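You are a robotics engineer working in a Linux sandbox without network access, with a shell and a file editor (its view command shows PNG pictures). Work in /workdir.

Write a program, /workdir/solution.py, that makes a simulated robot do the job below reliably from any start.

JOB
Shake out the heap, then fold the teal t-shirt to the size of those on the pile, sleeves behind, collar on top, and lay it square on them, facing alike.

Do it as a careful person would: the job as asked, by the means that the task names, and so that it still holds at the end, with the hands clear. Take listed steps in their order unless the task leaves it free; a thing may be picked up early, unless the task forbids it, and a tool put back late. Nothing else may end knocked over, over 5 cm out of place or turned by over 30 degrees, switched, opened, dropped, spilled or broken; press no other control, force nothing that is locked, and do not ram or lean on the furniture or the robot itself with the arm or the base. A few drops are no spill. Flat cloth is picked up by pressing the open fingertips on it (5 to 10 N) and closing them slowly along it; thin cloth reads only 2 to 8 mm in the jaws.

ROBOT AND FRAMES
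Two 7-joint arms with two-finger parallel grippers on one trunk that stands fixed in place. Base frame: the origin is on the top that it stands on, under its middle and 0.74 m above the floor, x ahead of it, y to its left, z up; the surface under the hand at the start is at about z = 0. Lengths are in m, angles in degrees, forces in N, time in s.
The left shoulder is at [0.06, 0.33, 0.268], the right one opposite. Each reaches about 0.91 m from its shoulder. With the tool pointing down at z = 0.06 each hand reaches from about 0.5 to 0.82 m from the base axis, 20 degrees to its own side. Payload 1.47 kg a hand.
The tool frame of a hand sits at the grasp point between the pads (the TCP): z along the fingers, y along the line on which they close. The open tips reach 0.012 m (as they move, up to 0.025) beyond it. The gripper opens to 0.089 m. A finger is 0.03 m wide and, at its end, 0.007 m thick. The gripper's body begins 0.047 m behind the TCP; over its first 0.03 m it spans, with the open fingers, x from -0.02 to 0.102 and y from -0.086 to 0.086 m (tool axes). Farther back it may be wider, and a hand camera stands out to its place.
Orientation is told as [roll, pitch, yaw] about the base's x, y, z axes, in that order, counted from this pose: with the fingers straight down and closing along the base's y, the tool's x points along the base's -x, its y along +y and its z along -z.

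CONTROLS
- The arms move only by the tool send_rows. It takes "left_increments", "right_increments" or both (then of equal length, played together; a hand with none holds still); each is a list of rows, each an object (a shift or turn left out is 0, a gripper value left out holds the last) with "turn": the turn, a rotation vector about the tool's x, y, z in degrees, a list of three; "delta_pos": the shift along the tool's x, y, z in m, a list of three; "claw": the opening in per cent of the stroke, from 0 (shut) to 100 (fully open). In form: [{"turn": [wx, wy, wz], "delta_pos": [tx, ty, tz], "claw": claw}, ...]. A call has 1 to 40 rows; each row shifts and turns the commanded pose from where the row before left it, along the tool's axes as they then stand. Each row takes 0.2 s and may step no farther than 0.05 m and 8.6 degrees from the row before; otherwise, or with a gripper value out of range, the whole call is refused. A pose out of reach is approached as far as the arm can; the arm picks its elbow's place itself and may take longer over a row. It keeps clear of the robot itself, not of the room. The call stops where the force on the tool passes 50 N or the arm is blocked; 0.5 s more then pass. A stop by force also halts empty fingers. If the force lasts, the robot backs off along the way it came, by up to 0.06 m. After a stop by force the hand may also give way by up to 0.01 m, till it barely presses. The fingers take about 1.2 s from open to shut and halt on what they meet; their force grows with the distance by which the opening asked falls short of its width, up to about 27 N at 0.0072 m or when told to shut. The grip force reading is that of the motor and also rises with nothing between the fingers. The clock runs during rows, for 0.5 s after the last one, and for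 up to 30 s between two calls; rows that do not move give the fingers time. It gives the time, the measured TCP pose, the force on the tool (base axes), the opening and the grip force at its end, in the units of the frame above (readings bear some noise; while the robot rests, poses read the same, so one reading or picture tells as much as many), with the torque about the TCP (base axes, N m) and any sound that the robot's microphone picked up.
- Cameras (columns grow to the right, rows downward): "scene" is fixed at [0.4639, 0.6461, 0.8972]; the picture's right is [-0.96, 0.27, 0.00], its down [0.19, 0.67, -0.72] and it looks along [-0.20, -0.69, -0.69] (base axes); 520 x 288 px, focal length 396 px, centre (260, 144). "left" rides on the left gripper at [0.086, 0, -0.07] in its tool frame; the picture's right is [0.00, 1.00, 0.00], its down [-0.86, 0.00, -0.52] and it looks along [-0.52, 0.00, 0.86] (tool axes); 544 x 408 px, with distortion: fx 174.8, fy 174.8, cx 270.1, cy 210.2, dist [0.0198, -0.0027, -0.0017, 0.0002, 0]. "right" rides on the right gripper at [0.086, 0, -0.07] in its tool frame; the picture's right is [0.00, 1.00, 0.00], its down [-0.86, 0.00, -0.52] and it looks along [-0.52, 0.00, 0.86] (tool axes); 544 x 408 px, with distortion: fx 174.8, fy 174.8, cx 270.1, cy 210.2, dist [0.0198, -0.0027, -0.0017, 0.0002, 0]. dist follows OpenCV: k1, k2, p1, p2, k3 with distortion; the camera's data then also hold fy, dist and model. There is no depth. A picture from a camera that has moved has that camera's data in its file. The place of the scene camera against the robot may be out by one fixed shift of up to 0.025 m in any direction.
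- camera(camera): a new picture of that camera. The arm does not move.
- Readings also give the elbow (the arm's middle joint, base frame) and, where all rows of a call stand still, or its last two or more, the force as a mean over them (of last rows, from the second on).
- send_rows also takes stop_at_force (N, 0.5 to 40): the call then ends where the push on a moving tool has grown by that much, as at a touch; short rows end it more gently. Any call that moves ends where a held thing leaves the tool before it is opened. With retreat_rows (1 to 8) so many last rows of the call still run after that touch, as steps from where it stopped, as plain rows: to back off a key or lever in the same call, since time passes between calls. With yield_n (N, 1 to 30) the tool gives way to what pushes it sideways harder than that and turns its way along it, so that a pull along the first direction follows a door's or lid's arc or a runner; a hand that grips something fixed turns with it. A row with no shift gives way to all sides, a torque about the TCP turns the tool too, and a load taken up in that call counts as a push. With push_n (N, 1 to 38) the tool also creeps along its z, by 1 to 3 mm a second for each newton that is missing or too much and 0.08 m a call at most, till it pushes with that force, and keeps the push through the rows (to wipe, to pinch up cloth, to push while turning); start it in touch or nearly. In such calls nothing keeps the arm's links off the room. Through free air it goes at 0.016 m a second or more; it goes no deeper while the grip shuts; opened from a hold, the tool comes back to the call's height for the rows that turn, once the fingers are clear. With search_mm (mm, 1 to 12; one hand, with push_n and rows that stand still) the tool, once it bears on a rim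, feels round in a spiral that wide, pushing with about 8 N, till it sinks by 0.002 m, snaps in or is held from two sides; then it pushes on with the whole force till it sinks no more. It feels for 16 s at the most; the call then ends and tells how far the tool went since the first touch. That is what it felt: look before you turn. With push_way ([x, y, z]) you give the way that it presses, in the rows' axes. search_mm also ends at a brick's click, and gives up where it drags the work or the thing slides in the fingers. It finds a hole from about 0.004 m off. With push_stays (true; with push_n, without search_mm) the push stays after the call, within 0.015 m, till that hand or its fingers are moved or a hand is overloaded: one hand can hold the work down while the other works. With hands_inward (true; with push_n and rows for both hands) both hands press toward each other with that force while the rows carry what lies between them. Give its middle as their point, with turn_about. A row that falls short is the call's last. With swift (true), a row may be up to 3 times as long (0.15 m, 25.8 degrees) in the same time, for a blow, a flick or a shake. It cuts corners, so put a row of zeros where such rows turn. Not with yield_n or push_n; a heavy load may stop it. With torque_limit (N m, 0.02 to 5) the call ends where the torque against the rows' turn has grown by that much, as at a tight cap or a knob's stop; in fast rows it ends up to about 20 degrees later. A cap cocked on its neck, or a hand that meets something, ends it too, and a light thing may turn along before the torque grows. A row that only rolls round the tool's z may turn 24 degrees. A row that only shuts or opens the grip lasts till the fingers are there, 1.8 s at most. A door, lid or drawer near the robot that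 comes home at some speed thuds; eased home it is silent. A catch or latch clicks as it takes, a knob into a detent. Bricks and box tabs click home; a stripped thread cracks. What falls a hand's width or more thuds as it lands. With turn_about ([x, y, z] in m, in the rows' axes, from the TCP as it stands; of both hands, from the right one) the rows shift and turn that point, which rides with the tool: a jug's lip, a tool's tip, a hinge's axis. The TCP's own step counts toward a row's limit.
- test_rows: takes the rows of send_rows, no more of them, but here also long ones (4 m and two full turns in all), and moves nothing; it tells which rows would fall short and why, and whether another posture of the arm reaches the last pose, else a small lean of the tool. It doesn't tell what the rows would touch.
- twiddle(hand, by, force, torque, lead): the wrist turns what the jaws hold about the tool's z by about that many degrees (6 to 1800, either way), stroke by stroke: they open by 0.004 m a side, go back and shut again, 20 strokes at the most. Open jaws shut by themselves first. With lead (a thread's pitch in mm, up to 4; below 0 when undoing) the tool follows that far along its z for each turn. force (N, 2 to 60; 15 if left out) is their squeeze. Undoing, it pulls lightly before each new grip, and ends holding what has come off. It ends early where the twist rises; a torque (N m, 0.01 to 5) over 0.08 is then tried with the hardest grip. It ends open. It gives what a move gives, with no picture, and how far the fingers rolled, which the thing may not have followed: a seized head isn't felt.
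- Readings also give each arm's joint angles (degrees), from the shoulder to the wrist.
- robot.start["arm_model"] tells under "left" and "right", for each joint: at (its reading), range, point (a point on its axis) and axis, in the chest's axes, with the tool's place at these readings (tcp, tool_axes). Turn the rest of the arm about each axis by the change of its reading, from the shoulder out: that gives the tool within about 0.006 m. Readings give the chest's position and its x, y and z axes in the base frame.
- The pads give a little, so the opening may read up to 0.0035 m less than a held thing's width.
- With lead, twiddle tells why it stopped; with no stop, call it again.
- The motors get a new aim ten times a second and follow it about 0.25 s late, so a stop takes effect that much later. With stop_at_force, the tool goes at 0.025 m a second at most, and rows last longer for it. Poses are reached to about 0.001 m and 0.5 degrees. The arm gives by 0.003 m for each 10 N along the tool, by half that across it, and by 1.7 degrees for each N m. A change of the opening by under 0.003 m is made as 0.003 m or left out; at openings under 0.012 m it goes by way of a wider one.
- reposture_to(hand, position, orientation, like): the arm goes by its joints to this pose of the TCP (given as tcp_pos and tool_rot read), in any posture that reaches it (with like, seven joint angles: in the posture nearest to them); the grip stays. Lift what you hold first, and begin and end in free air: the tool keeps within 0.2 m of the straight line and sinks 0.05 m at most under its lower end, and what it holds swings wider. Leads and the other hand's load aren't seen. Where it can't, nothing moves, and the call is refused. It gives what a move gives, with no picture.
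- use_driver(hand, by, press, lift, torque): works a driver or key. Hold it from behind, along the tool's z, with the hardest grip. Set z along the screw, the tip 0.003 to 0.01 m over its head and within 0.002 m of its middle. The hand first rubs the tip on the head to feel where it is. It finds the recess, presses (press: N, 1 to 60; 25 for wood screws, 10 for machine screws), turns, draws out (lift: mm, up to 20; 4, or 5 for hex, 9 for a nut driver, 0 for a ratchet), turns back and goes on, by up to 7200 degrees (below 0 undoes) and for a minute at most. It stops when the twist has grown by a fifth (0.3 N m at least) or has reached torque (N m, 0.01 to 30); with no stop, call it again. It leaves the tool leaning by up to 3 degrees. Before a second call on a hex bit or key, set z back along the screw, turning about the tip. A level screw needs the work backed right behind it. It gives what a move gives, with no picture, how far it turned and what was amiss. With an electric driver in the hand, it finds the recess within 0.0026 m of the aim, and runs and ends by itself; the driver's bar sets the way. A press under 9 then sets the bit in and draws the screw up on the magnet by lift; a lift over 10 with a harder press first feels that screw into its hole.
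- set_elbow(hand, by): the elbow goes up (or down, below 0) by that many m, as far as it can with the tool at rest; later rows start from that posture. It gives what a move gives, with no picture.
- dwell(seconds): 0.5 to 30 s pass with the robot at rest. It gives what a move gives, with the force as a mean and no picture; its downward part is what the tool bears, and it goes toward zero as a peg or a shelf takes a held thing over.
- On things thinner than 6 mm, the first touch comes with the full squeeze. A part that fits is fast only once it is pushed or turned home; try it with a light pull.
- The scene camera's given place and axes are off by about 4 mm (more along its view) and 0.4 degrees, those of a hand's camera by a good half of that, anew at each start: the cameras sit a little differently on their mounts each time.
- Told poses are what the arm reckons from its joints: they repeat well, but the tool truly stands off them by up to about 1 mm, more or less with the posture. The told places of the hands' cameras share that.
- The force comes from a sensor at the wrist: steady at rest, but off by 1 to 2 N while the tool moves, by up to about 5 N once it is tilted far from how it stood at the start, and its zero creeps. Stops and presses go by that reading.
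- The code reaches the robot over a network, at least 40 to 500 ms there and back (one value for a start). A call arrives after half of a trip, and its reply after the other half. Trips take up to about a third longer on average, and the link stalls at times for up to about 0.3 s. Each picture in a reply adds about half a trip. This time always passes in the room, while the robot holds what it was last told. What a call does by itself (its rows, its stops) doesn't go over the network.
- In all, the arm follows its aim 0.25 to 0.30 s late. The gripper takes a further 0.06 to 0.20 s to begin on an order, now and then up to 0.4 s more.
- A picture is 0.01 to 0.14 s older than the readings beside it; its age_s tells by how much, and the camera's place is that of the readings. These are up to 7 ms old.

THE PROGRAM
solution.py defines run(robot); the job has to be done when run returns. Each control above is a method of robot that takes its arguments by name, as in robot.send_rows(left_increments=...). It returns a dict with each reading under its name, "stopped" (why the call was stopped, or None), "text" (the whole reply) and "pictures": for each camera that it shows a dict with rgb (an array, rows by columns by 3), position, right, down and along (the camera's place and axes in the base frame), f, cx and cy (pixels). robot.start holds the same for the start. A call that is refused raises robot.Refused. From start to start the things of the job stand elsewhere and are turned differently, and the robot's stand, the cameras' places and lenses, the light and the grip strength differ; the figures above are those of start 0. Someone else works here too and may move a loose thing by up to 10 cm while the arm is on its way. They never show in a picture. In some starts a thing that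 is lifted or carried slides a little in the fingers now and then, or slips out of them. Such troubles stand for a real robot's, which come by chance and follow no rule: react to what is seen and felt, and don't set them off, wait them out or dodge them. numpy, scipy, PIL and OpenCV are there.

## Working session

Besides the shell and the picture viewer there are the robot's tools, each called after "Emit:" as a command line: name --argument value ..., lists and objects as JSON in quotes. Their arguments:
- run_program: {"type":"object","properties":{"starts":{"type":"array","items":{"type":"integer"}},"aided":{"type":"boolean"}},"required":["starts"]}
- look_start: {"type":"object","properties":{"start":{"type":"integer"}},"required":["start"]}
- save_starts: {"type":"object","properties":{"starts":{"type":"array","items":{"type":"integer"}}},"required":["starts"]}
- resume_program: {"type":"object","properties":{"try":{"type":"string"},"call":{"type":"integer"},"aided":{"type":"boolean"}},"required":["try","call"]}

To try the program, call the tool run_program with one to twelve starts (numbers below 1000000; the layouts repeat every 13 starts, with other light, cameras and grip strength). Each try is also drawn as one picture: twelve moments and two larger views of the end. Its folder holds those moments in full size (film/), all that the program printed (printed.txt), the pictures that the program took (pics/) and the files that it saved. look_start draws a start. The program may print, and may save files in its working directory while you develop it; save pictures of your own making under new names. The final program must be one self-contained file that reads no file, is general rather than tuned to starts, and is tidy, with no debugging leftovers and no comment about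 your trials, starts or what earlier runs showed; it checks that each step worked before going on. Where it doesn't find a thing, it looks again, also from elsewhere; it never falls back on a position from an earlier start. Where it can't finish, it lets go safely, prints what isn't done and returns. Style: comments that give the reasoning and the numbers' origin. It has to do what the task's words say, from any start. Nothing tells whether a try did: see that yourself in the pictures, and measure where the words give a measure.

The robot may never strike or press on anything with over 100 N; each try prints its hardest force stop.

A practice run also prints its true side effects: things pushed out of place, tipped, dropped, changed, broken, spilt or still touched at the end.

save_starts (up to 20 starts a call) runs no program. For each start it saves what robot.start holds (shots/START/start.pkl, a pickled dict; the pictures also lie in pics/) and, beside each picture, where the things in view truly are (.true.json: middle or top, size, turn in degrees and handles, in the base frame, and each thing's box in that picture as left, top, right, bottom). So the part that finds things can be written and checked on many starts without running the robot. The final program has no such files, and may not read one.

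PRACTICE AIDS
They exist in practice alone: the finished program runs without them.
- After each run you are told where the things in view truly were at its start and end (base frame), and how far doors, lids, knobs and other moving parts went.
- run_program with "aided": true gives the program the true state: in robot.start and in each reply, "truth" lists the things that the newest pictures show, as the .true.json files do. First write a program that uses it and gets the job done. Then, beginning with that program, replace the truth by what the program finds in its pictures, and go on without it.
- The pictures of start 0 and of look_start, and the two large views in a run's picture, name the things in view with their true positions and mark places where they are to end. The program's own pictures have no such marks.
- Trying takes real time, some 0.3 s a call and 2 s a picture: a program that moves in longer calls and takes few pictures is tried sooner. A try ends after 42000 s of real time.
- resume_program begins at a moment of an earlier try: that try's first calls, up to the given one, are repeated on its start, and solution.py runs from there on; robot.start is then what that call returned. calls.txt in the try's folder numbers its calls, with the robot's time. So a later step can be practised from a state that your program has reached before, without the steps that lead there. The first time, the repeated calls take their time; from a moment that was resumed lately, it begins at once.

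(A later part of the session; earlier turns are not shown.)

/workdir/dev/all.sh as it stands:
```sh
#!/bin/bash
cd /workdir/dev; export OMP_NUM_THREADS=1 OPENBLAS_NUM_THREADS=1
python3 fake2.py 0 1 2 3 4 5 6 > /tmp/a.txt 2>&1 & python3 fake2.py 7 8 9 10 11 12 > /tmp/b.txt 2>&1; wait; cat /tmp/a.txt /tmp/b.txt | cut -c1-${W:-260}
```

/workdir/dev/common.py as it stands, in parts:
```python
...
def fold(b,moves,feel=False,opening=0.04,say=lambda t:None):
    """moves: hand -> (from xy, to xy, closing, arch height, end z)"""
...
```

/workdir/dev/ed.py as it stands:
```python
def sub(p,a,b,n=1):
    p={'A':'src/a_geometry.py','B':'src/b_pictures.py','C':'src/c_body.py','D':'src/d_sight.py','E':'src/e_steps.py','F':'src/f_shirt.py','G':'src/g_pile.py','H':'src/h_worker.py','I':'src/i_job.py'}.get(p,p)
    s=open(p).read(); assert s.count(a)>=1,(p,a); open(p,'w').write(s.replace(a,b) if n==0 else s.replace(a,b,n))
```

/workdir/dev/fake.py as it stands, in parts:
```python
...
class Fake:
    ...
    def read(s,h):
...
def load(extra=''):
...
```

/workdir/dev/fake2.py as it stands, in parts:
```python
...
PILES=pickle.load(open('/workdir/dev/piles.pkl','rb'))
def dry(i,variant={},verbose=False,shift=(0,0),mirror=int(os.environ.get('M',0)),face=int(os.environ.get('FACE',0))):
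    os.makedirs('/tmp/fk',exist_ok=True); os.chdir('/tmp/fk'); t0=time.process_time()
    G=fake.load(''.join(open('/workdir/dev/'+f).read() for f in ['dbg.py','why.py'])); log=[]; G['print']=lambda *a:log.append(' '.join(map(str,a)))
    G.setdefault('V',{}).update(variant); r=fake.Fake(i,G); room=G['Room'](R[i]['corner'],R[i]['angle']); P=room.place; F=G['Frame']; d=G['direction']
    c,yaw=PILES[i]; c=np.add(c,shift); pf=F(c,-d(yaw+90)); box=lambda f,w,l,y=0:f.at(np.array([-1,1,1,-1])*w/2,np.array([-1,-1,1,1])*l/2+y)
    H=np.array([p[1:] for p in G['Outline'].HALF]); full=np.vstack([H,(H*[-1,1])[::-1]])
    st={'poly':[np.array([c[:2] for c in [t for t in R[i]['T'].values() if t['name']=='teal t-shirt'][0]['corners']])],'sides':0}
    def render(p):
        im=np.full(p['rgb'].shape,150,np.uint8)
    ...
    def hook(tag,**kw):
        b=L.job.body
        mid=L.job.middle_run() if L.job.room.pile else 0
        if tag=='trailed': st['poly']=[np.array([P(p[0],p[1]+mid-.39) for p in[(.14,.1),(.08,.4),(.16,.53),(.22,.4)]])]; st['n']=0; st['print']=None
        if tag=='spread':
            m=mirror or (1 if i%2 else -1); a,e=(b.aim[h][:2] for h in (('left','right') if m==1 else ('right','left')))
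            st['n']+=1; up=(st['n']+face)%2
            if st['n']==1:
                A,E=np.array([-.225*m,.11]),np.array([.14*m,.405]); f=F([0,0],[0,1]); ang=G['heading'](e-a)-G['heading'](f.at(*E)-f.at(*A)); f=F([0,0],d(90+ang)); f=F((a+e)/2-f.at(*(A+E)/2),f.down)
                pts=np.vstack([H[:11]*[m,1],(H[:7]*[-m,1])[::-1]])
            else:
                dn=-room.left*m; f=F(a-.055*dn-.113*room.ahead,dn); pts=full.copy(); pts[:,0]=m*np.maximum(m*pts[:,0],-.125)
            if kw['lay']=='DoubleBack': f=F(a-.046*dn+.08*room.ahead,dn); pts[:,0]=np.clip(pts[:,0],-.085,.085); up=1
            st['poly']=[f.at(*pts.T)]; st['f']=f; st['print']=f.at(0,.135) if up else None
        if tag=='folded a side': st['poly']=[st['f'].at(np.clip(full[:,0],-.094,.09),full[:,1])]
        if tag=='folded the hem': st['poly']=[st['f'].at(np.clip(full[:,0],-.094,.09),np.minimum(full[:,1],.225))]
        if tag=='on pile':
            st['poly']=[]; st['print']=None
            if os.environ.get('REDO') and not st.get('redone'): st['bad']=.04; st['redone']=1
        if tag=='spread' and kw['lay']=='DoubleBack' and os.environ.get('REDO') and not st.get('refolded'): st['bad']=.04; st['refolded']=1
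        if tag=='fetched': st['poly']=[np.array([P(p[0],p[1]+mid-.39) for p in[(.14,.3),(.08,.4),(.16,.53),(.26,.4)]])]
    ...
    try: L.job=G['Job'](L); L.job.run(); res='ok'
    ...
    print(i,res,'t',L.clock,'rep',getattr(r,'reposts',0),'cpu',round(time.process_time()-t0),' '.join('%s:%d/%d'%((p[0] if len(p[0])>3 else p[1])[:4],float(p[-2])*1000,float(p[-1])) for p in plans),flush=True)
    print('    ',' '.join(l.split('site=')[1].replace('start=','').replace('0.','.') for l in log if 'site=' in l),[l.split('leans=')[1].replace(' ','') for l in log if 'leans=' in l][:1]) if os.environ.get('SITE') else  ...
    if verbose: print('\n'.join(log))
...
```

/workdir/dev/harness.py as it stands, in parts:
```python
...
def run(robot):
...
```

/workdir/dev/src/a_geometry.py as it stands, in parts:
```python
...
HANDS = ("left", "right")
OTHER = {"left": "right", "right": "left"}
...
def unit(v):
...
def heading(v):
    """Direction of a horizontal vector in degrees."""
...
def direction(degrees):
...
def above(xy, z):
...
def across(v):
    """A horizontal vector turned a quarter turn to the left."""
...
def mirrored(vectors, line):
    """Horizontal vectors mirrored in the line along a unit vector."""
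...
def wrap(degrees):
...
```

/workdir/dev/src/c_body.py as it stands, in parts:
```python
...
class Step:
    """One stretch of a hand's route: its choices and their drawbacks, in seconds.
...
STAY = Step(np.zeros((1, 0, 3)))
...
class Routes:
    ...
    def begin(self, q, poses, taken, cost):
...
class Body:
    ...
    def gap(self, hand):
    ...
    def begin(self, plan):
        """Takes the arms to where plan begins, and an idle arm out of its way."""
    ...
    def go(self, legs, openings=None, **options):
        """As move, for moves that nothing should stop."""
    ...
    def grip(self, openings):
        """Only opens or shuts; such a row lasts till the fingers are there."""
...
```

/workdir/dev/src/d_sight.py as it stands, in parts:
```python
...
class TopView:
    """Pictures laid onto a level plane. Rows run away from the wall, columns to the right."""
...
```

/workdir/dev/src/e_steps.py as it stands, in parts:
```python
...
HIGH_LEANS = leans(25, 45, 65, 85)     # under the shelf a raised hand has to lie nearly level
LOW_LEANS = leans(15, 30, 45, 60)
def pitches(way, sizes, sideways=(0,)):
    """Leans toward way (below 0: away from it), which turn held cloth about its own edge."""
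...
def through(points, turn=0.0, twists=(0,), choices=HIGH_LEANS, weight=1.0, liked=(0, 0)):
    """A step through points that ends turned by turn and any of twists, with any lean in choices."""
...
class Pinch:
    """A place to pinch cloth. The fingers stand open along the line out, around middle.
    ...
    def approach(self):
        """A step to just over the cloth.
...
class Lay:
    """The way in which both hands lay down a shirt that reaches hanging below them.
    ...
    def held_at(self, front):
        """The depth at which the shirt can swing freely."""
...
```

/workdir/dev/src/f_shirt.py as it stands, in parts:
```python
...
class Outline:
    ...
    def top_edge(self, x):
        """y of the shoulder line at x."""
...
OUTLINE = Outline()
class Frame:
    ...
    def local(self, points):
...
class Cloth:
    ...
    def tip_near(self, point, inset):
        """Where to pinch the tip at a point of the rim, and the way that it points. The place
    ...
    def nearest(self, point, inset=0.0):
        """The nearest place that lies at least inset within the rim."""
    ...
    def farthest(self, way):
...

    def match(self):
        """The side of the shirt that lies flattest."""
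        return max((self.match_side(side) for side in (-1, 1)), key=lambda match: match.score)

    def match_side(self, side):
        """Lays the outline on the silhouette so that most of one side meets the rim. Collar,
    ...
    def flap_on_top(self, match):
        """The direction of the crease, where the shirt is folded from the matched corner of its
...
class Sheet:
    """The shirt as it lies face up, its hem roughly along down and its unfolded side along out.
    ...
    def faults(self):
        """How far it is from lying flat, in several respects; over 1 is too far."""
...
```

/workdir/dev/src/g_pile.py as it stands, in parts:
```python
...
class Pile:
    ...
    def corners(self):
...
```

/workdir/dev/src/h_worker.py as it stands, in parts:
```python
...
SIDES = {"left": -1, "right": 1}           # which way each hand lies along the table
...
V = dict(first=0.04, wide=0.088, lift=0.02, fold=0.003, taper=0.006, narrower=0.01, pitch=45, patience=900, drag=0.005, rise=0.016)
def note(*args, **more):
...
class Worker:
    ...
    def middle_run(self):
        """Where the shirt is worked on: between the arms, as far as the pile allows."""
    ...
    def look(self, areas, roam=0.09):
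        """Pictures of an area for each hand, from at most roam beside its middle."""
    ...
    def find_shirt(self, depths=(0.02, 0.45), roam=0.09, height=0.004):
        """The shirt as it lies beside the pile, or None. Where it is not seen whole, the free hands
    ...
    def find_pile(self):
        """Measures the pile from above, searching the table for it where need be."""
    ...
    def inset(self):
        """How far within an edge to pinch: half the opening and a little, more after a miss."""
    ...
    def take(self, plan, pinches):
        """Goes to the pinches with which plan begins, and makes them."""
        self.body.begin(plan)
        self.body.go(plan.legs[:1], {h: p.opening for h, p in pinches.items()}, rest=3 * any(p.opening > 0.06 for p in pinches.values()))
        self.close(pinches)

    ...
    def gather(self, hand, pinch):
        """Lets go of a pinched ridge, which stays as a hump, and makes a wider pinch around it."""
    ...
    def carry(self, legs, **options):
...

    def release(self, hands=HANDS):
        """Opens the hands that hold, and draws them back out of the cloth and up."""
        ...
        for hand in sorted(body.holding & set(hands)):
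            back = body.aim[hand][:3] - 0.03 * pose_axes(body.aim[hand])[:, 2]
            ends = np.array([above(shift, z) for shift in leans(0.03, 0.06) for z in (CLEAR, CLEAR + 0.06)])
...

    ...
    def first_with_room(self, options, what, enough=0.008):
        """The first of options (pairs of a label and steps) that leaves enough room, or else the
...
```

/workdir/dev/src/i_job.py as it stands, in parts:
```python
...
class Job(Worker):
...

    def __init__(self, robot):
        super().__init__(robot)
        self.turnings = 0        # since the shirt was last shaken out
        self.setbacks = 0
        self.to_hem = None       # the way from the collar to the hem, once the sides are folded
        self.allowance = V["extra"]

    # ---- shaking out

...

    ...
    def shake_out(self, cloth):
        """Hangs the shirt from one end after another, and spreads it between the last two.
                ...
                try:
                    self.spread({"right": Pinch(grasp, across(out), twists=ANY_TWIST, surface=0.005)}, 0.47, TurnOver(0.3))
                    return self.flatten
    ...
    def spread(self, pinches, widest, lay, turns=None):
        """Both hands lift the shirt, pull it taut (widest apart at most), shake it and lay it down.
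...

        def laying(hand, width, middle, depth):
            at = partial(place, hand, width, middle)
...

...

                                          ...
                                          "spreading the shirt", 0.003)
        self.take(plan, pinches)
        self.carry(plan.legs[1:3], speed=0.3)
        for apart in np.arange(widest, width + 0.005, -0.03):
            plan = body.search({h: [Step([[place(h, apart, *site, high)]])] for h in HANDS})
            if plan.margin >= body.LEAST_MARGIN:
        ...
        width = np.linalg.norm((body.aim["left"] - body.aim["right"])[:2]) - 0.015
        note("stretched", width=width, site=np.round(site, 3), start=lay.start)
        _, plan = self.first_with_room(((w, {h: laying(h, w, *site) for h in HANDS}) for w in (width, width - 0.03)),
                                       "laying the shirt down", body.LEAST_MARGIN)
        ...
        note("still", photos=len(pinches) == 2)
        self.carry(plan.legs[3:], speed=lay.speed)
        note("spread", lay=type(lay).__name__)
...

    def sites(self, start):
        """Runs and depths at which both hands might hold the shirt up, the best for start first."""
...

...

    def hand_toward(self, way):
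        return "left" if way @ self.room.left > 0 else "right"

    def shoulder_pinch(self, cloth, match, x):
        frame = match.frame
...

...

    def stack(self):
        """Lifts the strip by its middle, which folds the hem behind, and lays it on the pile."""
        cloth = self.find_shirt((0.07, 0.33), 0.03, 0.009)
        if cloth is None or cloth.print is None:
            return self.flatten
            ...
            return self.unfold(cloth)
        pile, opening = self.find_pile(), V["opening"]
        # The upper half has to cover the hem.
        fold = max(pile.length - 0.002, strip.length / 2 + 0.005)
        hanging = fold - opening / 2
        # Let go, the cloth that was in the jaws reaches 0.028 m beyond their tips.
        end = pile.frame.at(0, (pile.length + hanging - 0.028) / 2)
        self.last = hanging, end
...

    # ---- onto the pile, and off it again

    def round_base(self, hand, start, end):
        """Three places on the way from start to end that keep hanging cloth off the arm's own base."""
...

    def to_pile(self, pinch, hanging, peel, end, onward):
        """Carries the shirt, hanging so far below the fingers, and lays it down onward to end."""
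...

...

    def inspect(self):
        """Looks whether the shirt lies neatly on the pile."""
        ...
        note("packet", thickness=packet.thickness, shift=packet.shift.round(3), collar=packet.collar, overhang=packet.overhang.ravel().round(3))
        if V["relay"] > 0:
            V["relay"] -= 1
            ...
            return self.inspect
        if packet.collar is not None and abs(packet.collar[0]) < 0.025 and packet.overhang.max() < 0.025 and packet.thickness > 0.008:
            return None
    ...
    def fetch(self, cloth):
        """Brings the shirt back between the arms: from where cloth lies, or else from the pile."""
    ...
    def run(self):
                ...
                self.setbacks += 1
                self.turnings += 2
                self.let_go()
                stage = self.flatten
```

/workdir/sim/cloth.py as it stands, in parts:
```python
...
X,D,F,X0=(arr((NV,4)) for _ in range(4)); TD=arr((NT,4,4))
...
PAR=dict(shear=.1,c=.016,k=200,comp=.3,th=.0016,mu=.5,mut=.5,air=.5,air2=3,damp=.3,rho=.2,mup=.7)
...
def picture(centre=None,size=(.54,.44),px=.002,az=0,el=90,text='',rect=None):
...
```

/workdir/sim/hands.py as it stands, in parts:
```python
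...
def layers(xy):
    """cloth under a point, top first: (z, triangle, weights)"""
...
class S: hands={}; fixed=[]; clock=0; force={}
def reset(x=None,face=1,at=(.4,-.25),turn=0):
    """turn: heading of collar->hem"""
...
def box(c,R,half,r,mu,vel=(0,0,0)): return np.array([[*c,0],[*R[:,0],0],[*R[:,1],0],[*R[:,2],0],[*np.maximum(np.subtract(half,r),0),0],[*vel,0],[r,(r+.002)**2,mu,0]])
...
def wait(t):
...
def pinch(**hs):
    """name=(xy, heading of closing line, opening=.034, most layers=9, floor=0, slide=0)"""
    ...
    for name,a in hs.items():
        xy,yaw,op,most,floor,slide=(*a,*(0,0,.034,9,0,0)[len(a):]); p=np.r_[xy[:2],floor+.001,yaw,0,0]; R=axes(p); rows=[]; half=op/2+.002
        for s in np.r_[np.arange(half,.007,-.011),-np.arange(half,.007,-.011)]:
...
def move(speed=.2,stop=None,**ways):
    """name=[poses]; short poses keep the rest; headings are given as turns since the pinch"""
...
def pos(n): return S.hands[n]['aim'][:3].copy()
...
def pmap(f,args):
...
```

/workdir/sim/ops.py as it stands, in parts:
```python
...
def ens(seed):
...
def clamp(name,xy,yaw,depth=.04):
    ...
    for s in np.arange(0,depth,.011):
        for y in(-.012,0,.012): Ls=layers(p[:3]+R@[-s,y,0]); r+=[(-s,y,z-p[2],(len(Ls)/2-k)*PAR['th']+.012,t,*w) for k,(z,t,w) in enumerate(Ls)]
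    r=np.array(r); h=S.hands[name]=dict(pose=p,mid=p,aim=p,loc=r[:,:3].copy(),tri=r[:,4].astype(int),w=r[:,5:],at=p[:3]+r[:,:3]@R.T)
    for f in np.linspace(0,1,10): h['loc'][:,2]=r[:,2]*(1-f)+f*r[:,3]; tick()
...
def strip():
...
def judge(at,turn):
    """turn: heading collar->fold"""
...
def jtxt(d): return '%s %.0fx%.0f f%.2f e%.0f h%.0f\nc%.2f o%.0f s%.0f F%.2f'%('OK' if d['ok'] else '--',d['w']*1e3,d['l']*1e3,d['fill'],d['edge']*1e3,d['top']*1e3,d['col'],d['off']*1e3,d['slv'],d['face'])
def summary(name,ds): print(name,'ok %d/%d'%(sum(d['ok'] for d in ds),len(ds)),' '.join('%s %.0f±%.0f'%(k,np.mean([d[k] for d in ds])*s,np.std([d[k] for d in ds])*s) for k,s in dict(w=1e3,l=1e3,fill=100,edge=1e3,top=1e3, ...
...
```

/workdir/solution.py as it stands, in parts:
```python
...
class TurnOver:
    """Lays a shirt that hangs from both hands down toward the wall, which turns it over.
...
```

```bash
cd /workdir/dev; cat >> ed.py <<'E'
def between(p,a,b,new):
    import glob; p=glob.glob('src/%s_*.py'%p.lower())[0] if len(p)==1 else p
    s=open(p).read(); i=s.index(a); j=s.index(b,i) if b else len(s); open(p,'w').write(s[:i]+new+s[j:])
E
python3 - <<'E'
from ed import *
sub('H','''        self.body.go(plan.legs[:1], {h: p.opening for h, p in pinches.items()}, rest=3 * any(p.opening > 0.06 for p in pinches.values()))
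''','''        if any(p.opening > 0.06 for p in pinches.values()):
            self.body.grip({h: p.opening for h, p in pinches.items()})
        self.body.go(plan.legs[:1], {h: p.opening for h, p in pinches.items()})
''')
sub('H','def release(self, hands=HANDS):','def release(self, hands=HANDS, depth=0.03):')
sub('H','body.aim[hand][:3] - 0.03 * pose_axes','body.aim[hand][:3] - depth * pose_axes')
between('I','        self.to_hem = None','    # ---- shaking out','''        # Once the shirt has been laid down by one side: the ways to its hem and to its other side.
        self.to_hem = self.to_free = None
        self.creased = False     # whether it was then held along a crease

''')
sub('I','0.47, TurnOver(0.3))','0.47, Lay(0.3))')
sub('I','''        self.turnings = 0
        # Tips at''','''        self.turnings, self.to_hem = 0, None
        # Tips at''')
between('I','        def laying(hand','        self.take(plan, pinches)','''        def laying(hand, width, middle, front):
            at, depth = partial(place, hand, width, middle), lay.held_at(front)
            first, second, last = ([at(*point) for point in stretch] for stretch in lay.way(front))
            return [Step([[at(depth, high)]]), Step([[at(depth - 0.06 * lay.toward, high - 0.01), at(depth, high)] * 2]),
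                    Step([first]), through(second, turns[hand], twists, HIGH_LEANS, 0.7, lay.pitch / 2 * room.ahead),
                    through(last, turns[hand], (-20, 0, 20), LOW_LEANS, 4, lay.pitch * room.ahead)]

        def lifting(hand, middle, front):
            top = place(hand, width, middle, lay.held_at(front), high)
            return [pinches[hand].approach() if hand in pinches else STAY,
                    through([above(0.6 * held[hand] + 0.4 * top[:2], 0.2)], 0.4 * turns[hand], twists, HIGH_LEANS, 0.3),
                    through([top], turns[hand], twists, HIGH_LEANS, 0.5),
                    *laying(hand, max(width, widest - 0.04), middle, front)]

        (middle, front), plan = self.first_with_room(((s, {h: lifting(h, *s) for h in HANDS}) for s in self.sites(lay.front)),
                                                     "spreading the shirt", 0.003)
''')
sub('I','place(h, apart, *site, high)','place(h, apart, middle, lay.held_at(front), high)')
sub('I','site=np.round(site, 3), start=lay.start)','site=np.round([middle, front], 3), start=lay.front)')
sub('I','laying(h, w, *site)','laying(h, w, middle, front)')
between('I','        self.carry(plan.legs[3:], speed=lay.speed)','    def sites','''        self.carry(plan.legs[3:], speed=0.16)
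        note("spread", lay="%s%+d" % ("tuck" if lay.tuck else "flip", lay.toward), pitch=[round(body.aim[h][4:] @ room.ahead) for h in HANDS])
        self.to_free, self.creased = -lay.toward * room.ahead, False
        self.release()

''')
between('I','    def sites','    def hand_toward','''    def sites(self, front):
        """Runs at which both hands might lay the shirt, each with a depth as near to front as may be."""
        room, middle = self.room, self.middle_run()
        shifts = [0, -0.035] + ([0.035] if middle + 0.3 < room.run(room.pile.corners()).min() else [])
        # The shirt has to stay in front of the post or an arm that stands between the hands.
        columns = [np.zeros(2)] + [arm.base for arm in self.body.arms.values()]
        front = min([front] + [room.depth(c) - 0.085 for c in columns if abs(room.run(c) - middle) < 0.2])
        return [(middle + shift, front - less) for less in (0, 0.02, 0.045, 0.09) for shift in shifts]

    # ---- laying it flat

    def flatten(self):
        """Takes the shirt, however it lies, one step nearer to lying face up with its sides folded under."""
        cloth = self.find_shirt()
        if cloth is None or self.room.run(cloth.centre) > self.middle_run() + 0.17:
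            return self.fetch(cloth)
        self.turnings += 1
        if self.to_hem is not None and cloth.print is not None and cloth.area > 0.075 and self.turnings < 9:
            sheet = Sheet(cloth, self.to_hem, self.to_free)
            note("sheet", cloth=cloth, frame=sheet.frame, **sheet.faults())
            if max(sheet.faults().values()) < 1:
                return self.fold_side(sheet)
        match = cloth.match(self.to_free)
        parts = match.parts
        note("match", cloth=cloth, match=match)
        face_up = cloth.print is not None and np.linalg.norm(match.frame.local(cloth.print) - [0, OUTLINE.PRINT]) < 0.05
        # The outline meets a tangle's rim by up to 0.46; a true match shows its collar, and its
        # sleeve or else its side.
        known = (match.score > 0.48 and parts["collar"] + parts["sleeve"] > 1.05
                 or cloth.area > 0.088 and parts["collar"] > 0.7 and parts["side"] > 0.55)
        if cloth.area < 0.062 or self.turnings > 6 or not (match.score > 0.42 if face_up else known and cloth.print is None):
            return self.shake_out(cloth)
        return self.smooth(cloth, match, face_up)

    def smooth(self, cloth, match, face_up):
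        """Hung from one shoulder and the hem's corner below it, the shirt has no part that could
        droop, so it can be laid down flat, and face up."""
        frame = match.frame
        tip = cloth.nearest(frame.at(match.side * (OUTLINE.HALF_WIDTH + 0.03), OUTLINE.LENGTH + 0.04))
        # Where the hem lies folded over on top, the fingers catch that flap, which runs mirrored.
        crease = cloth.flap_on_top(match)
        down = frame.down if crease is None else mirrored(frame.down, crease)
        note("flap", top=crease is not None)
        hem = Pinch(cloth.tip_near(tip, self.inset() - 0.003)[0], across(down), twists=(0, -20, 20, -40, 40), surface=0.005)
        # A sleeve that will lie on top must not cover the print, so its shoulder is taken farther out.
        x, at_hem = 0.11 if face_up else 0.125, self.hand_toward(frame.down)
        outward = np.sign(match.side * frame.side @ self.room.ahead)
        self.spread({at_hem: hem, OTHER[at_hem]: Pinch(self.shoulder(cloth, frame, match.side * x), frame.side, twists=(0, -15, 15))},
                    0.37, Lay(OUTLINE.HALF_SPAN + x, outward if face_up else -outward, face_up),
                    {at_hem: heading(frame.down) - heading(down)})
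        self.to_hem = -SIDES[at_hem] * self.room.left
        return self.flatten

''')
between('I','    def shoulder_pinch','    def stack','''    def shoulder(self, cloth, frame, x):
        edge = cloth.edge(frame.at(x, OUTLINE.top_edge(x)), -frame.down, 0.03)
        return cloth.nearest(edge + (self.inset() + 0.003) * frame.down, 0.016)

    # ---- folding

    def strip_width(self):
        """The width to fold to: less than the pile's, as the creases ease when the shirt is carried."""
        return self.room.pile.width - V["narrower"]

    def fold_side(self, sheet):
        """Takes the flat shirt by both ends of a crease, and folds the side beyond it under."""
        cloth, frame, side, corner = sheet.cloth, sheet.frame, sheet.side, sheet.corner
        at_hem, half = self.hand_toward(frame.down), self.strip_width() / 2
        edge, strays = sheet.crease()
        neck, kite, tip = side * edge.local(np.array([frame.origin, cloth.print, corner.tip]))[:, 0]
        note("crease", strays=strays, neck=neck, kite=kite, tip=tip)

        def pinches(x, hem, **how):
            hem = cloth.edge(hem, frame.down, 0.04) - self.inset() * frame.down
            return {hand: Pinch(place, side * frame.side, twists=(0, -15, 15), **how)
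                    for hand, place in ((at_hem, hem), (OTHER[at_hem], self.shoulder(cloth, frame, side * x)))}

        # The creases run together a little toward the hem, which must not show at the end.
        hem = corner.tip - (OUTLINE.HALF_WIDTH - half + V["taper"]) * corner.out
        if self.creased and strays < 0.012 and abs(neck - half) < 0.018 and abs(kite - half) < 0.022 and tip > 2 * half + 0.02:
            x = (3 * half - neck) / 2
            too_wide = side * edge.local(hem)[0] - (neck + x - 2 * V["taper"])
            self.tuck(pinches(x, hem - max(too_wide, too_wide / 2) * corner.out, one_sided=True), neck + x)
            return self.stack
        self.spread(pinches(half, hem), 0.38, Lay(OUTLINE.HALF_SPAN + half, np.sign(self.to_free @ self.room.ahead), True))
        self.creased = True
        note("first crease")
        return self.flatten

    def tuck(self, pinches, width):
        """Swings the shirt's middle up about its first crease, till the second side hangs free, and
        lays it back on that side."""
        along = unit(pinches["left"].point - pinches["right"].point)
        out = across(along) * np.sign(across(along) @ self.to_free)
        high = width - V["rise"]
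        back = high - 0.03

        def steps(hand):
            # The hands draw apart by a few millimetres, so that the crease between them is straight.
            start = pinches[hand].point - 0.004 * SIDES[hand] * along
            way = [(0.35 * back, 0.65 * high, 0, 0.5), (back, high, 0, 0.5), (0.055, 0.06, -15, 1), (-V["drag"], 0.014, -30, 4)]
            return [pinches[hand].approach()] + [through([above(start - gone * out, z)], 0, (0, -15, 15), LOW_LEANS, weight, pitch * out)
                                                 for gone, z, pitch, weight in way]

        _, plan = self.first_with_room([(0, {h: steps(h) for h in HANDS})], "folding the second side")
        self.take(plan, pinches)
        self.carry(plan.legs[1:3], speed=0.14)
        note("raised", photos=True)
        self.carry(plan.legs[3:], speed=0.12)
        note("spread", lay="second", pitch=[round(self.body.aim[h][4:] @ out) for h in HANDS])
        self.to_free, self.creased = -self.to_free, False
        self.release()

    def unfold(self, cloth):
        """Lifts a badly folded strip by the ends of its first crease, so that it falls open again."""
        room, out = self.room, self.to_free
        tips = {h: cloth.farthest(unit(out - side * room.left)) for h, side in SIDES.items()}
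        self.spread({h: Pinch(cloth.nearest(tip, self.inset()), out, twists=(0, -15, 15), surface=0.005) for h, tip in tips.items()},
                    0.38, Lay(OUTLINE.HALF_SPAN + self.strip_width() / 2 - 0.01, np.sign(out @ room.ahead), True))
        self.turnings = 2
        return self.flatten

''')
between('I','        cloth = self.find_shirt((0.07, 0.33)','        if cloth is None or cloth.print','''        depth = self.room.depth(self.body.aim["left"][:2] + 0.11 * self.to_free)
        cloth = self.find_shirt((depth - 0.13, depth + 0.13), 0.03, 0.009)
''')
between('I','        pile, opening = self.find_pile()','    # ---- onto the pile','''        # The upper half has to cover the hem.
        self.to_pile(strip.frame, max(self.find_pile().length + V["fold"], strip.length / 2))
        return self.inspect

''')
between('I','    def to_pile','    def inspect','''    def way_to_pile(self, hand, start, down, fold, hanging):
        """Steps that lift the shirt at start, and lay it on the pile from its collar to its fold."""
        pile = self.room.pile
        onward, high = pile.frame.down, pile.top + hanging + 0.045
        turn = wrap(heading(onward) - heading(down))
        # The bend of the fold takes up 0.006 m.
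        over = pile.frame.at(0, (pile.length - fold + 0.006) / 2)
        end, via = over + hanging * onward, self.round_base(hand, start, over)

        def to(points, z, share, pitch, weight):
            way = direction(heading(down) + share * turn)
            choices = pitches(way, range(-60, 31, 15), (-20, -8, 0, 8, 20))
            step = through([above(p, z) for p in points], share * turn, (0,), choices, weight, -pitch * way)
            # A lean to the side would hang the shirt askew.
            return Step(step.choices, step.costs + weight * (choices @ across(way) / 12) ** 2)

        # Fingers that point toward the collar bend the hanging shirt so that its sides stay shut.
        pitch = V["pitch"]
        return [to([start], hanging / 2, 0, 15, 1), to([start], hanging + 0.04, 0, 30, 1), to(via[:2], high, 0.5, 30, 1),
                to([via[2], over + 0.015 * onward], high, 1, pitch, 5), Step([[above(over + 0.015 * onward, high - 0.025)]]),
                to([(over + end) / 2], pile.top + hanging / 2 + 0.025, 1, pitch, 4), to([end], pile.top + 0.03, 1, pitch, 4)]

    def to_pile(self, frame, fold):
        """Lifts the strip by a ridge across it at fold, which folds the hem behind, and lays it on the pile.

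        The ridge is gathered so deep that the fingers hold the sleeves beneath it, too."""
        body, pile = self.body, self.room.pile
        wide = Pinch(frame.at(0, fold), -frame.down, V["wide"], one_sided=V["first"] > 0, surface=0.007, easy_tilt=7)
        first = Pinch(wide.middle, wide.out, V["first"], surface=0.006, easy_tilt=7) if V["first"] else wide
        hanging = fold - (V["first"] + wide.opening) / 2
        near = [h for h in HANDS if np.linalg.norm(pile.middle - body.arms[h].base) < 0.8]
        hand, plan = self.first_with_room(((h, {h: [first.approach()] + self.way_to_pile(h, wide.point, frame.down, fold, hanging)})
                                           for h in near), "carrying the folded shirt", 1)
        self.take(plan, {hand: first})
        if V["first"]:
            self.gather(hand, wide)
        note("gathered", gap=body.gap(hand) * 1000, photos=True)
        at = body.aim[hand][:2]
        with suppress(Failure):
            view = TopView(self.room, self.look({OTHER[hand]: at - np.outer(np.linspace(0.1, 0.2, 5), frame.down)}, 0.12), 0.009)
            ahead = np.arange(0.1, 0.22, 0.002)
            line = at - ahead[:, None, None] * frame.down + np.linspace(-0.06, 0.06, 30)[:, None] * frame.side
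            note("hang", view=view, guess=hanging, seen=ahead[(view.at(view.teal, line) > 0.33).sum(1) > 2].max(initial=0))
        plan = body.plan({hand: self.way_to_pile(hand, at, frame.down, fold, hanging)}, "carrying the folded shirt")
        note("leans", hand=hand, leans=[np.round([l[hand][-1, 4:] @ w, l[hand][-1, 4:] @ across(w)]).astype(int).tolist() for l, w in zip(plan.legs, [frame.down] * 2 + [unit(frame.down + pile.frame.down)] + [pile.frame.down] * 4)])
        body.begin(plan)
        self.carry(plan.legs[:2], speed=0.14)
        note("lifted", photos=True)
        self.carry(plan.legs[2:4], speed=0.2)
        self.carry(plan.legs[4:5], speed=0.025)      # slowly, while the swinging dies down
        note("over pile", photos=True)
        self.carry(plan.legs[5:], speed=0.1)
        note("on pile", photos=True)
        self.release(depth=0.06)

''')
between('I','        if V["relay"]','        if packet.collar is not None','')
sub('I','''                self.turnings += 2
''','''                self.turnings += 2
                self.to_free = self.to_hem = None
''')
sub('F','''    def match(self):
        """The side of the shirt that lies flattest."""
        return max((self.match_side(side) for side in (-1, 1)), key=lambda match: match.score)
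''','''    def match(self, out=None):
        """The side of the shirt that lies flattest; in doubt the one toward out."""
        return max((self.match_side(side) for side in (-1, 1)),
                   key=lambda match: match.score + 0.1 * (out is not None and match.side * match.frame.side @ out > 0))
''')
# fake
s=open('fake2.py').read(); i=s.index("            st['n']+=1; up="); j=s.index("        if tag=='on pile'")
s=s[:i]+'''            st['n']+=1; up=face or st['n']>1; k=kw['lay']
            if st['n']==1:
                A,E=np.array([-.225*m,.11]),np.array([.14*m,.405]); f=F([0,0],[0,1]); ang=G['heading'](e-a)-G['heading'](f.at(*E)-f.at(*A)); f=F([0,0],d(90+ang)); f=F((a+e)/2-f.at(*(A+E)/2),f.down)
                pts=np.vstack([H[:11]*[m,1],(H[:7]*[-m,1])[::-1]])
            elif k=='second': f=st['f']; pts=full.copy(); pts[:,0]=np.clip(pts[:,0],-.088,.088)
            else:
                g=int(k[4:]); x=.12 if st['n']==2 else .088
                dn=-room.left*m; f=F(a-.05*dn-g*x*room.ahead,dn); pts=full.copy(); pts[:,0]=g*m*np.maximum(g*m*pts[:,0],-x)
            st['poly']=[f.at(*pts.T)]; st['f']=f; st['print']=f.at(0,.135) if up else None
'''+s[j:]
s=s.replace("kw['lay']=='DoubleBack'","kw['lay']=='second'").replace("os.environ.get('FACE',0)","os.environ.get('FACE',1)")
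s=s.replace("for l in log if 'leans=' in l][:1])","for l in log if 'leans=' in l][:1],''.join(l.split('pitch=')[1].replace(' ','') for l in log if 'pitch=' in l))")
open('fake2.py','w').write(s)
E
SITE=1 ./all.sh
```

```text
0 ok t 195.5 rep 42 cpu 32 look:30/2 lift:26/6 spre:8/18 layi:10/10 spre:24/25 layi:25/16 spre:9/19 layi:9/9 fold:16/20 look:30/3 carr:12/26 look:21/4
     [.4  .36] .360 [.4   .375] .375 [.4   .405] .405 ['[[-30,-13],[-59,-14],[15,-4],[-30,-13],[-30,-13],[-15,-12],[0,-12]]'] [10,11][-35,-18][9,0][0,-6]
1 ok t 179.2 rep 39 cpu 13 look:30/3 lift:30/8 spre:16/8 layi:16/5 spre:18/30 layi:28/10 spre:7/14 layi:9/9 fold:30/7 look:25/3 carr:30/14 carr:22/22 look:29/4
     [.404 .36 ] .360 [.404 .375] .375 [.404 .387] .405 ['[[0,-12],[-30,-13],[-30,-13],[-44,-13],[-44,-13],[-30,-13],[-15,-12]]'] [22,15][-9,-8][10,10][-28,-15]
2 ok t 184.2 rep 38 cpu 12 look:30/1 lift:12/11 spre:9/18 layi:9/10 spre:8/27 layi:26/14 spre:15/15 layi:15/9 fold:18/17 look:30/1 carr:22/19 look:30/2
     [.391 .36 ] .360 [.391 .375] .375 [.391 .405] .405 ['[[0,0],[15,0],[-15,0],[-15,0],[-15,0],[0,0],[30,0]]'] [7,20][-25,-1][0,14][7,-4]
3 ok t 186.8 rep 43 cpu 13 look:30/1 lift:16/14 spre:14/22 layi:14/9 spre:23/24 layi:24/16 spre:9/18 layi:9/9 fold:17/20 look:30/2 carr:11/14 look:27/2
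     [.401 .36 ] .360 [.401 .375] .375 [.401 .405] .405 ['[[0,0],[-15,0],[0,0],[-30,0],[-30,0],[-30,-8],[-45,0]]'] [14,14][-17,-34][0,8][-17,1]
4 FAIL the arms have no room for carrying the folded shirt t 146.1 rep 33 cpu 11 look:27/2 lift:9/36 spre:6/21 layi:21/12 spre:23/25 layi:21/15 spre:8/19 layi:9/10 fold:11/22 look:27/3 carr:-5/166
     [.402 .36 ] .360 [.402 .375] .375 [.402 .403] .405 [] [14,23][-35,1][0,0][0,-16]
  WHY noway left [ 57. -15.   0. 142. -16.  73. 146.] [ 61. -30.   0. 139. -12.  63.  57.] [50. 72. 72. 73. 74. 69. 62. 55. 50.] [103. 114. 125. 138. 151. 165. 180. 195. 211.] [ -1.  -2.   1.   2.  -1. -10. -13. -11.  -7.]
  WHY -0.005 right shelf[7] -0.012 at 12/40 d0.18 r0.41 z0.23 yaw-172 lean[ 15. -39.] q[23, 9, 49, 110, -31, 100, 70]
      right lim[1] -0.009 at 39/40 d0.45 r0.97 z0.08 yaw-78 lean[-37.  24.] q[20, -117, -72, 141, -75, 164, -109]
      right nimble[0] -0.002 at 1/40 d0.17 r0.40 z0.01 yaw-188 lean[12. -2.] q[7, 7, 42, 149, -39, 24, 93]
5 ok t 189.2 rep 45 cpu 16 look:26/1 lift:26/6 spre:3/12 spre:4/11 layi:5/8 spre:6/27 layi:18/9 spre:18/13 layi:18/8 fold:27/6 look:29/3 look:30/2 carr:-84/201 carr:2/71 look:23/5
     [.435 .36 ] .360 [.47  .375] .375 [.47  .405] .405 ['[[-15,12],[-15,4],[15,12],[29,33],[29,33],[29,33],[29,33]]'] [26,25][5,30][3,13][-11,-29]
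6 ok t 177.3 rep 33 cpu 48 look:30/1 lift:15/10 spre:5/25 layi:14/11 spre:2/31 spre:2/33 spre:2/32 spre:2/29 spre:2/30 spre:2/29 spre:2/28 spre:2/29 spre:2/28 spre:2/29 spre:13/31 layi:15/15 spre:3/25 layi:10/11 fold:19/23 look:30/1 carr:24/10 look:30/2
     [.392 .36 ] .360 [.357 .285] .375 [.392 .399] .405 ['[[-15,0],[-15,0],[-30,0],[-30,0],[-30,0],[-15,0],[0,0]]'] [20,14][-34,-4][7,8][-11,0]
7 ok t 184.0 rep 40 cpu 13 look:30/4 lift:21/13 spre:6/16 layi:6/12 spre:18/24 layi:16/8 spre:11/14 layi:11/10 fold:27/9 look:30/3 carr:12/10 carr:14/18 look:30/4
     [.47 .36] .360 [.47  .375] .375 [.47  .402] .405 ['[[-15,-12],[-30,-13],[-44,-13],[-44,-13],[-44,-13],[-30,-13],[-15,-12]]'] [22,15][-32,30][0,11][-3,-30]
8 ok t 182.6 rep 37 cpu 11 look:30/1 lift:25/14 spre:11/18 layi:11/11 spre:19/22 layi:19/14 spre:25/16 layi:25/8 fold:30/13 look:30/1 carr:3/41 carr:26/14 look:30/2
     [.453 .36 ] .360 [.453 .375] .375 [.453 .405] .405 ['[[-15,0],[-30,0],[-45,0],[-30,0],[-30,0],[0,0],[15,0]]'] [28,21][-35,0][7,14][-27,6]
9 ok t 184.4 rep 40 cpu 13 look:30/1 lift:19/21 spre:19/15 layi:6/7 spre:23/26 layi:23/15 spre:9/19 layi:9/9 fold:20/21 look:30/1 carr:12/22 carr:29/15 look:30/1
     [.402 .36 ] .360 [.402 .375] .375 [.402 .399] .405 ['[[0,0],[-30,0],[-30,0],[-30,0],[-30,0],[0,0],[30,0]]'] [22,9][-19,-35][0,0][-5,7]
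10 ok t 185.9 rep 37 cpu 49 look:25/3 lift:6/23 lift:6/22 lift:14/16 spre:14/19 layi:14/12 spre:3/29 spre:3/30 spre:3/31 spre:3/27 spre:3/28 spre:3/27 spre:3/26 spre:3/27 spre:3/26 spre:3/28 spre:13/29 layi:25/14 spre:5/24 layi:15/11 fold:18/21 look:30/1 carr:
     [.383 .36 ] .360 [.348 .285] .375 [.383 .405] .405 ['[[-15,0],[-30,0],[-30,0],[-30,0],[-30,0],[-15,0],[15,0]]'] [25,14][-21,7][3,8][-11,-1]
11 ok t 181.0 rep 37 cpu 25 look:30/1 lift:18/12 spre:4/24 layi:10/14 spre:2/31 spre:2/32 spre:2/32 spre:2/28 spre:2/28 spre:2/29 spre:2/27 spre:2/28 spre:2/28 spre:2/29 spre:2/28 spre:2/31 layi:21/13 spre:12/23 layi:11/11 fold:21/22 look:30/2 carr:2/23 look:3
     [.364 .36 ] .360 [.364 .33 ] .375 [.364 .403] .405 ['[[0,0],[0,0],[-15,0],[-30,0],[-30,0],[-45,0],[-45,0]]'] [8,11][-4,-23][8,3][6,-11]
12 ok t 182.3 rep 32 cpu 45 look:30/2 lift:16/15 spre:5/22 layi:5/14 spre:3/29 spre:3/29 spre:3/30 spre:3/26 spre:3/27 spre:3/27 spre:3/25 spre:3/26 spre:3/27 spre:3/27 spre:13/27 layi:27/13 spre:6/23 layi:14/11 fold:17/19 look:30/1 carr:26/10 look:30/3
     [.393 .36 ] .360 [.358 .285] .375 [.393 .405] .405 ['[[-15,0],[-15,0],[-30,0],[-30,0],[-30,0],[-30,0],[-15,0]]'] [24,14][-21,-3][2,9][-10,-1]
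```

```bash
cd /workdir/dev; cat why.py; VERB=1 python3 fake2.py 6 | grep -A5 WHY | head -14 | cut -c1-170
```

```text
def why(b,plan):
    legs=plan.legs; hands=list(legs[0]); ways={h:b.aim[h][None] for h in hands}
    for h in plan.starts: ways[h]=legs[0][h][-1:].copy(); ways[h][0,2]=max(CLEAR,ways[h][0,2])
    for leg in legs:
        n=len(next(iter(leg.values()))); ways={h:np.vstack([w,leg[h] if h in leg else w[[-1]*n]]) for h,w in ways.items()}
    paths=subdivide(np.array(list(ways.values())),0.04,12); B={}; out=[]
    for h,p in zip(hands,paths):
        arm=b.arms[h]; q,nim=arm.follow(plan.starts.get(h,b.joints(h)),p[None]); q=q[0]; balls=B[h]=arm.balls(q); room=b.room; R=Arm.RADII
        depth,z=room.depth(balls),balls[...,2]; o,be=depth-room.SHELF_DEPTH,room.SHELF_HEIGHT-z-np.maximum(.04-.27*depth,0)
        T={'wall':depth-R,'side':1.2-room.run(balls)-R,'shelf':np.where((o>0)&(be>0),np.hypot(o,be),np.maximum(o,be))-R,
           'post':np.min([from_segment(balls,a,c)-r for a,c,r in room.POST],0)-R,'table':(z-R+.01)[:,:-1],
           'lim':.002*(np.degrees(np.minimum(q-arm.limits[:,0],arm.limits[:,1]-q))-4),'elbow':.002*(np.degrees(q[:,3:4])-34),
           'own':(from_segment(balls,[*arm.base,0],[*arm.base,.3])-.07-R)[:,Arm.WRIST:],'other':from_segment(balls,[*b.arms[OTHER[h]].base,0],[*b.arms[OTHER[h]].base,.3])-.065-R,
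           'nimble':nim[0][:,None]-.015,'short':.03-10*np.linalg.norm(arm.forward(q)[0]-p[:,:3],axis=1)[:,None]}
        for k,t in T.items():
            if t.min()<0.008:
                i,j=np.unravel_index(t.argmin(),t.shape); out.append(f"{h} {k}[{j}] {t.min():.3f} at {i}/{len(p)} d{room.depth(p[i]):.2f} r{room.run(p[i]):.2f} z{p[i,2]:.2f} yaw{p[i,3]:.0f} lean{p[i,4:].round()} q{np.degrees(q[i]).round().astype(int).tolist()}")
    for h in HANDS:
        if h not in B: B[h]=b.balls(h)+(0 if h in b.holding else 9)
    n=nearest(B['left'],B['right'])
    if n.min()<0.008: out.append(f'arms {n.min():.3f} at {n.argmin()}/{len(n)}')
    return out
_search=Body.search
def _s(self,steps):
    r=_search(self,steps)
    if r[1]<0.002: print('  WHY',round(float(r[1]),3),'\n      '.join(why(self,r)))
    return r
Body.search=_s
_jw=Body.joint_way
def _j(self,hand,start,goal,other):
    r=_jw(self,hand,start,goal,other)
    if r is None:
        m,b=self.margins(hand,np.linspace(start,goal,9))
        print('  WHY noway',hand,np.degrees(start).round(),np.degrees(goal).round(),(m*1000).round(),(((b[...,2]-Arm.RADII)[...,Arm.WRIST:].min(-1)-.05)*1000).round(),(nearest(b,other)*1000).round())
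    return r
Body.joint_way=_j
  WHY noway left [ 15. -49.   0. 150.  13.  74. -66.] [ 64. -14.   0. 150.   1.  56.   2.] [55. 54. 54. 47. 42. 28. 18. 14. 15.] [211. 192. 173. 152. 132. 110.  89.  67. 
[16] t=14.6 real=2 repost | R (0.250 0.833 0.187) F[0.0, 0.0, 0.0] g40.0
[17] t=16.7 real=2 repost | L (0.286 0.355 0.115) F[0.0, 0.0, 0.0] g40.0
[18] t=17.7 real=2 | L (0.286 0.355 0.039) F[0.0, 0.0, 0.0] g40.0
[19] t=20.9 real=2 | L (0.286 0.356 0.040) F[0.0, 0.0, 0.0] g4.0
[20] t=24.1 real=2 | L (0.195 0.591 0.505) F[0.0, 0.0, 0.0] g4.0
--
  WHY 0.001 arms 0.001 at 0/4
[86] t=132.5 real=21 | L (0.246 0.250 0.171) F[0.0, 0.0, 0.0] g22.0 | R (0.216 0.566 0.173) F[0.0, 0.0, 0.0] g22.0
[87] t=133.3 real=21 | L (0.246 0.250 0.171) F[0.0, 0.0, 0.0] g40.0 | R (0.216 0.566 0.173) F[0.0, 0.0, 0.0] g40.0
  WHY noway right [ 54. -14.  -2. 141. -19.  71. 141.] [ 62. -29.   0. 138. -12.  62.  56.] [60. 73. 73. 74. 75. 69. 62. 57. 53.] [103. 114. 126. 139. 152. 166. 180. 195.
[88] t=135.4 real=21 repost | R (0.250 0.833 0.187) F[0.0, 0.0, 0.0] g40.0
[89] t=137.2 real=21 repost | L (0.187 0.267 0.300) F[0.0, 0.0, 0.0] g40.0
[90] t=139.4 real=21 repost | R (0.228 0.457 0.281) F[0.0, 0.0, 0.0] g40.0
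```

```bash
cd /workdir/sim; python3 - <<'E'
s=open('hands.py').read()
s=s.replace("xy,yaw,op,most,floor,slide=(*a,*(0,0,.034,9,0,0)[len(a):])","xy,yaw,op,most,floor,slide,slant=(*a,*(0,0,.034,9,0,0,0)[len(a):])").replace("for y in(-.012,0,.012):\n                Ls=layers(p[:3]+R@[s,y,0])","for y in np.array((-.012,0,.012))[:1+2*(half-abs(s)>=.02*slant)]+slant*(half-abs(s)-.015):\n                Ls=layers(p[:3]+R@[s,y,0])")
open('hands.py','w').write(s)
E
cat > c10.py <<'E'
from ops import *
import pickle
ST=pickle.load(open('strips2.pkl','rb'))
def run(seed,op,lp,mp_,ep,slant,fold=.23):
    r=ens(seed); reset(ST[seed]); wait(.1)
    a,b,w,y,_=strip(); pinch(R=((a+fold,y+r.normal(0,.003)),0,op,9,0,0,slant)); hang=fold+.002-op/2; p=pos('R')
    move(.14,R=[(*p[:2],hang+.09,0,0,0),(*p[:2],hang+.09,0,lp,0)]); wait(.6); S.fixed=[box([*p[:2],0],np.eye(3),[1,1,.051],.014,PAR['mup'])]
    move(.1,R=[(*p[:2],hang+.06),(p[0]+hang/2,p[1],hang/2+.07,0,mp_,0),(p[0]+hang,p[1],.07,0,ep,0)]); release()
    at=(X[:,:2].min(0)+X[:,:2].max(0))/2; d=judge(at,0); d['cx']=at[0]-p[0]-hang; d['cy']=at[1]-p[1]
    return picture(at,(.32,.32),px=.0024,az=90,rect=pile(at,0),text=jtxt(d)),d
C=[(.12,-45,-45,-45,.45),(.12,-45,-45,-45,.72),(.12,-30,-15,0,0),(.12,-30,-30,-15,.2)]
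R=pmap(run,[(s,*c) for c in C for s in range(12)]); sheet([r[0] for r in R],12,'/workdir/dev/m2.png')
for i,c in enumerate(C): summary(c,[r[1] for r in R[12*i:12*i+12]])
E
python3 c10.py
```

```text
took 59 s
(0.12, -45, -45, -45, 0.45) ok 12/12 w 175±4 l 225±4 fill 91±2 edge 6±2 top 97±6 col 92±2 off 1±3 slv 0±0 face 95±2 cx -59±3 cy -2±5
(0.12, -45, -45, -45, 0.72) ok 11/12 w 184±15 l 226±5 fill 89±4 edge 7±5 top 92±5 col 89±5 off 2±11 slv 0±0 face 95±2 cx -55±4 cy -1±10
(0.12, -30, -15, 0, 0) ok 12/12 w 179±8 l 229±3 fill 89±2 edge 6±3 top 103±7 col 95±2 off -4±5 slv 1±1 face 93±1 cx -59±3 cy -1±6
(0.12, -30, -30, -15, 0.2) ok 10/12 w 180±7 l 230±3 fill 90±3 edge 5±3 top 99±8 col 95±2 off 1±6 slv 0±0 face 93±4 cx -60±4 cy -1±4
```

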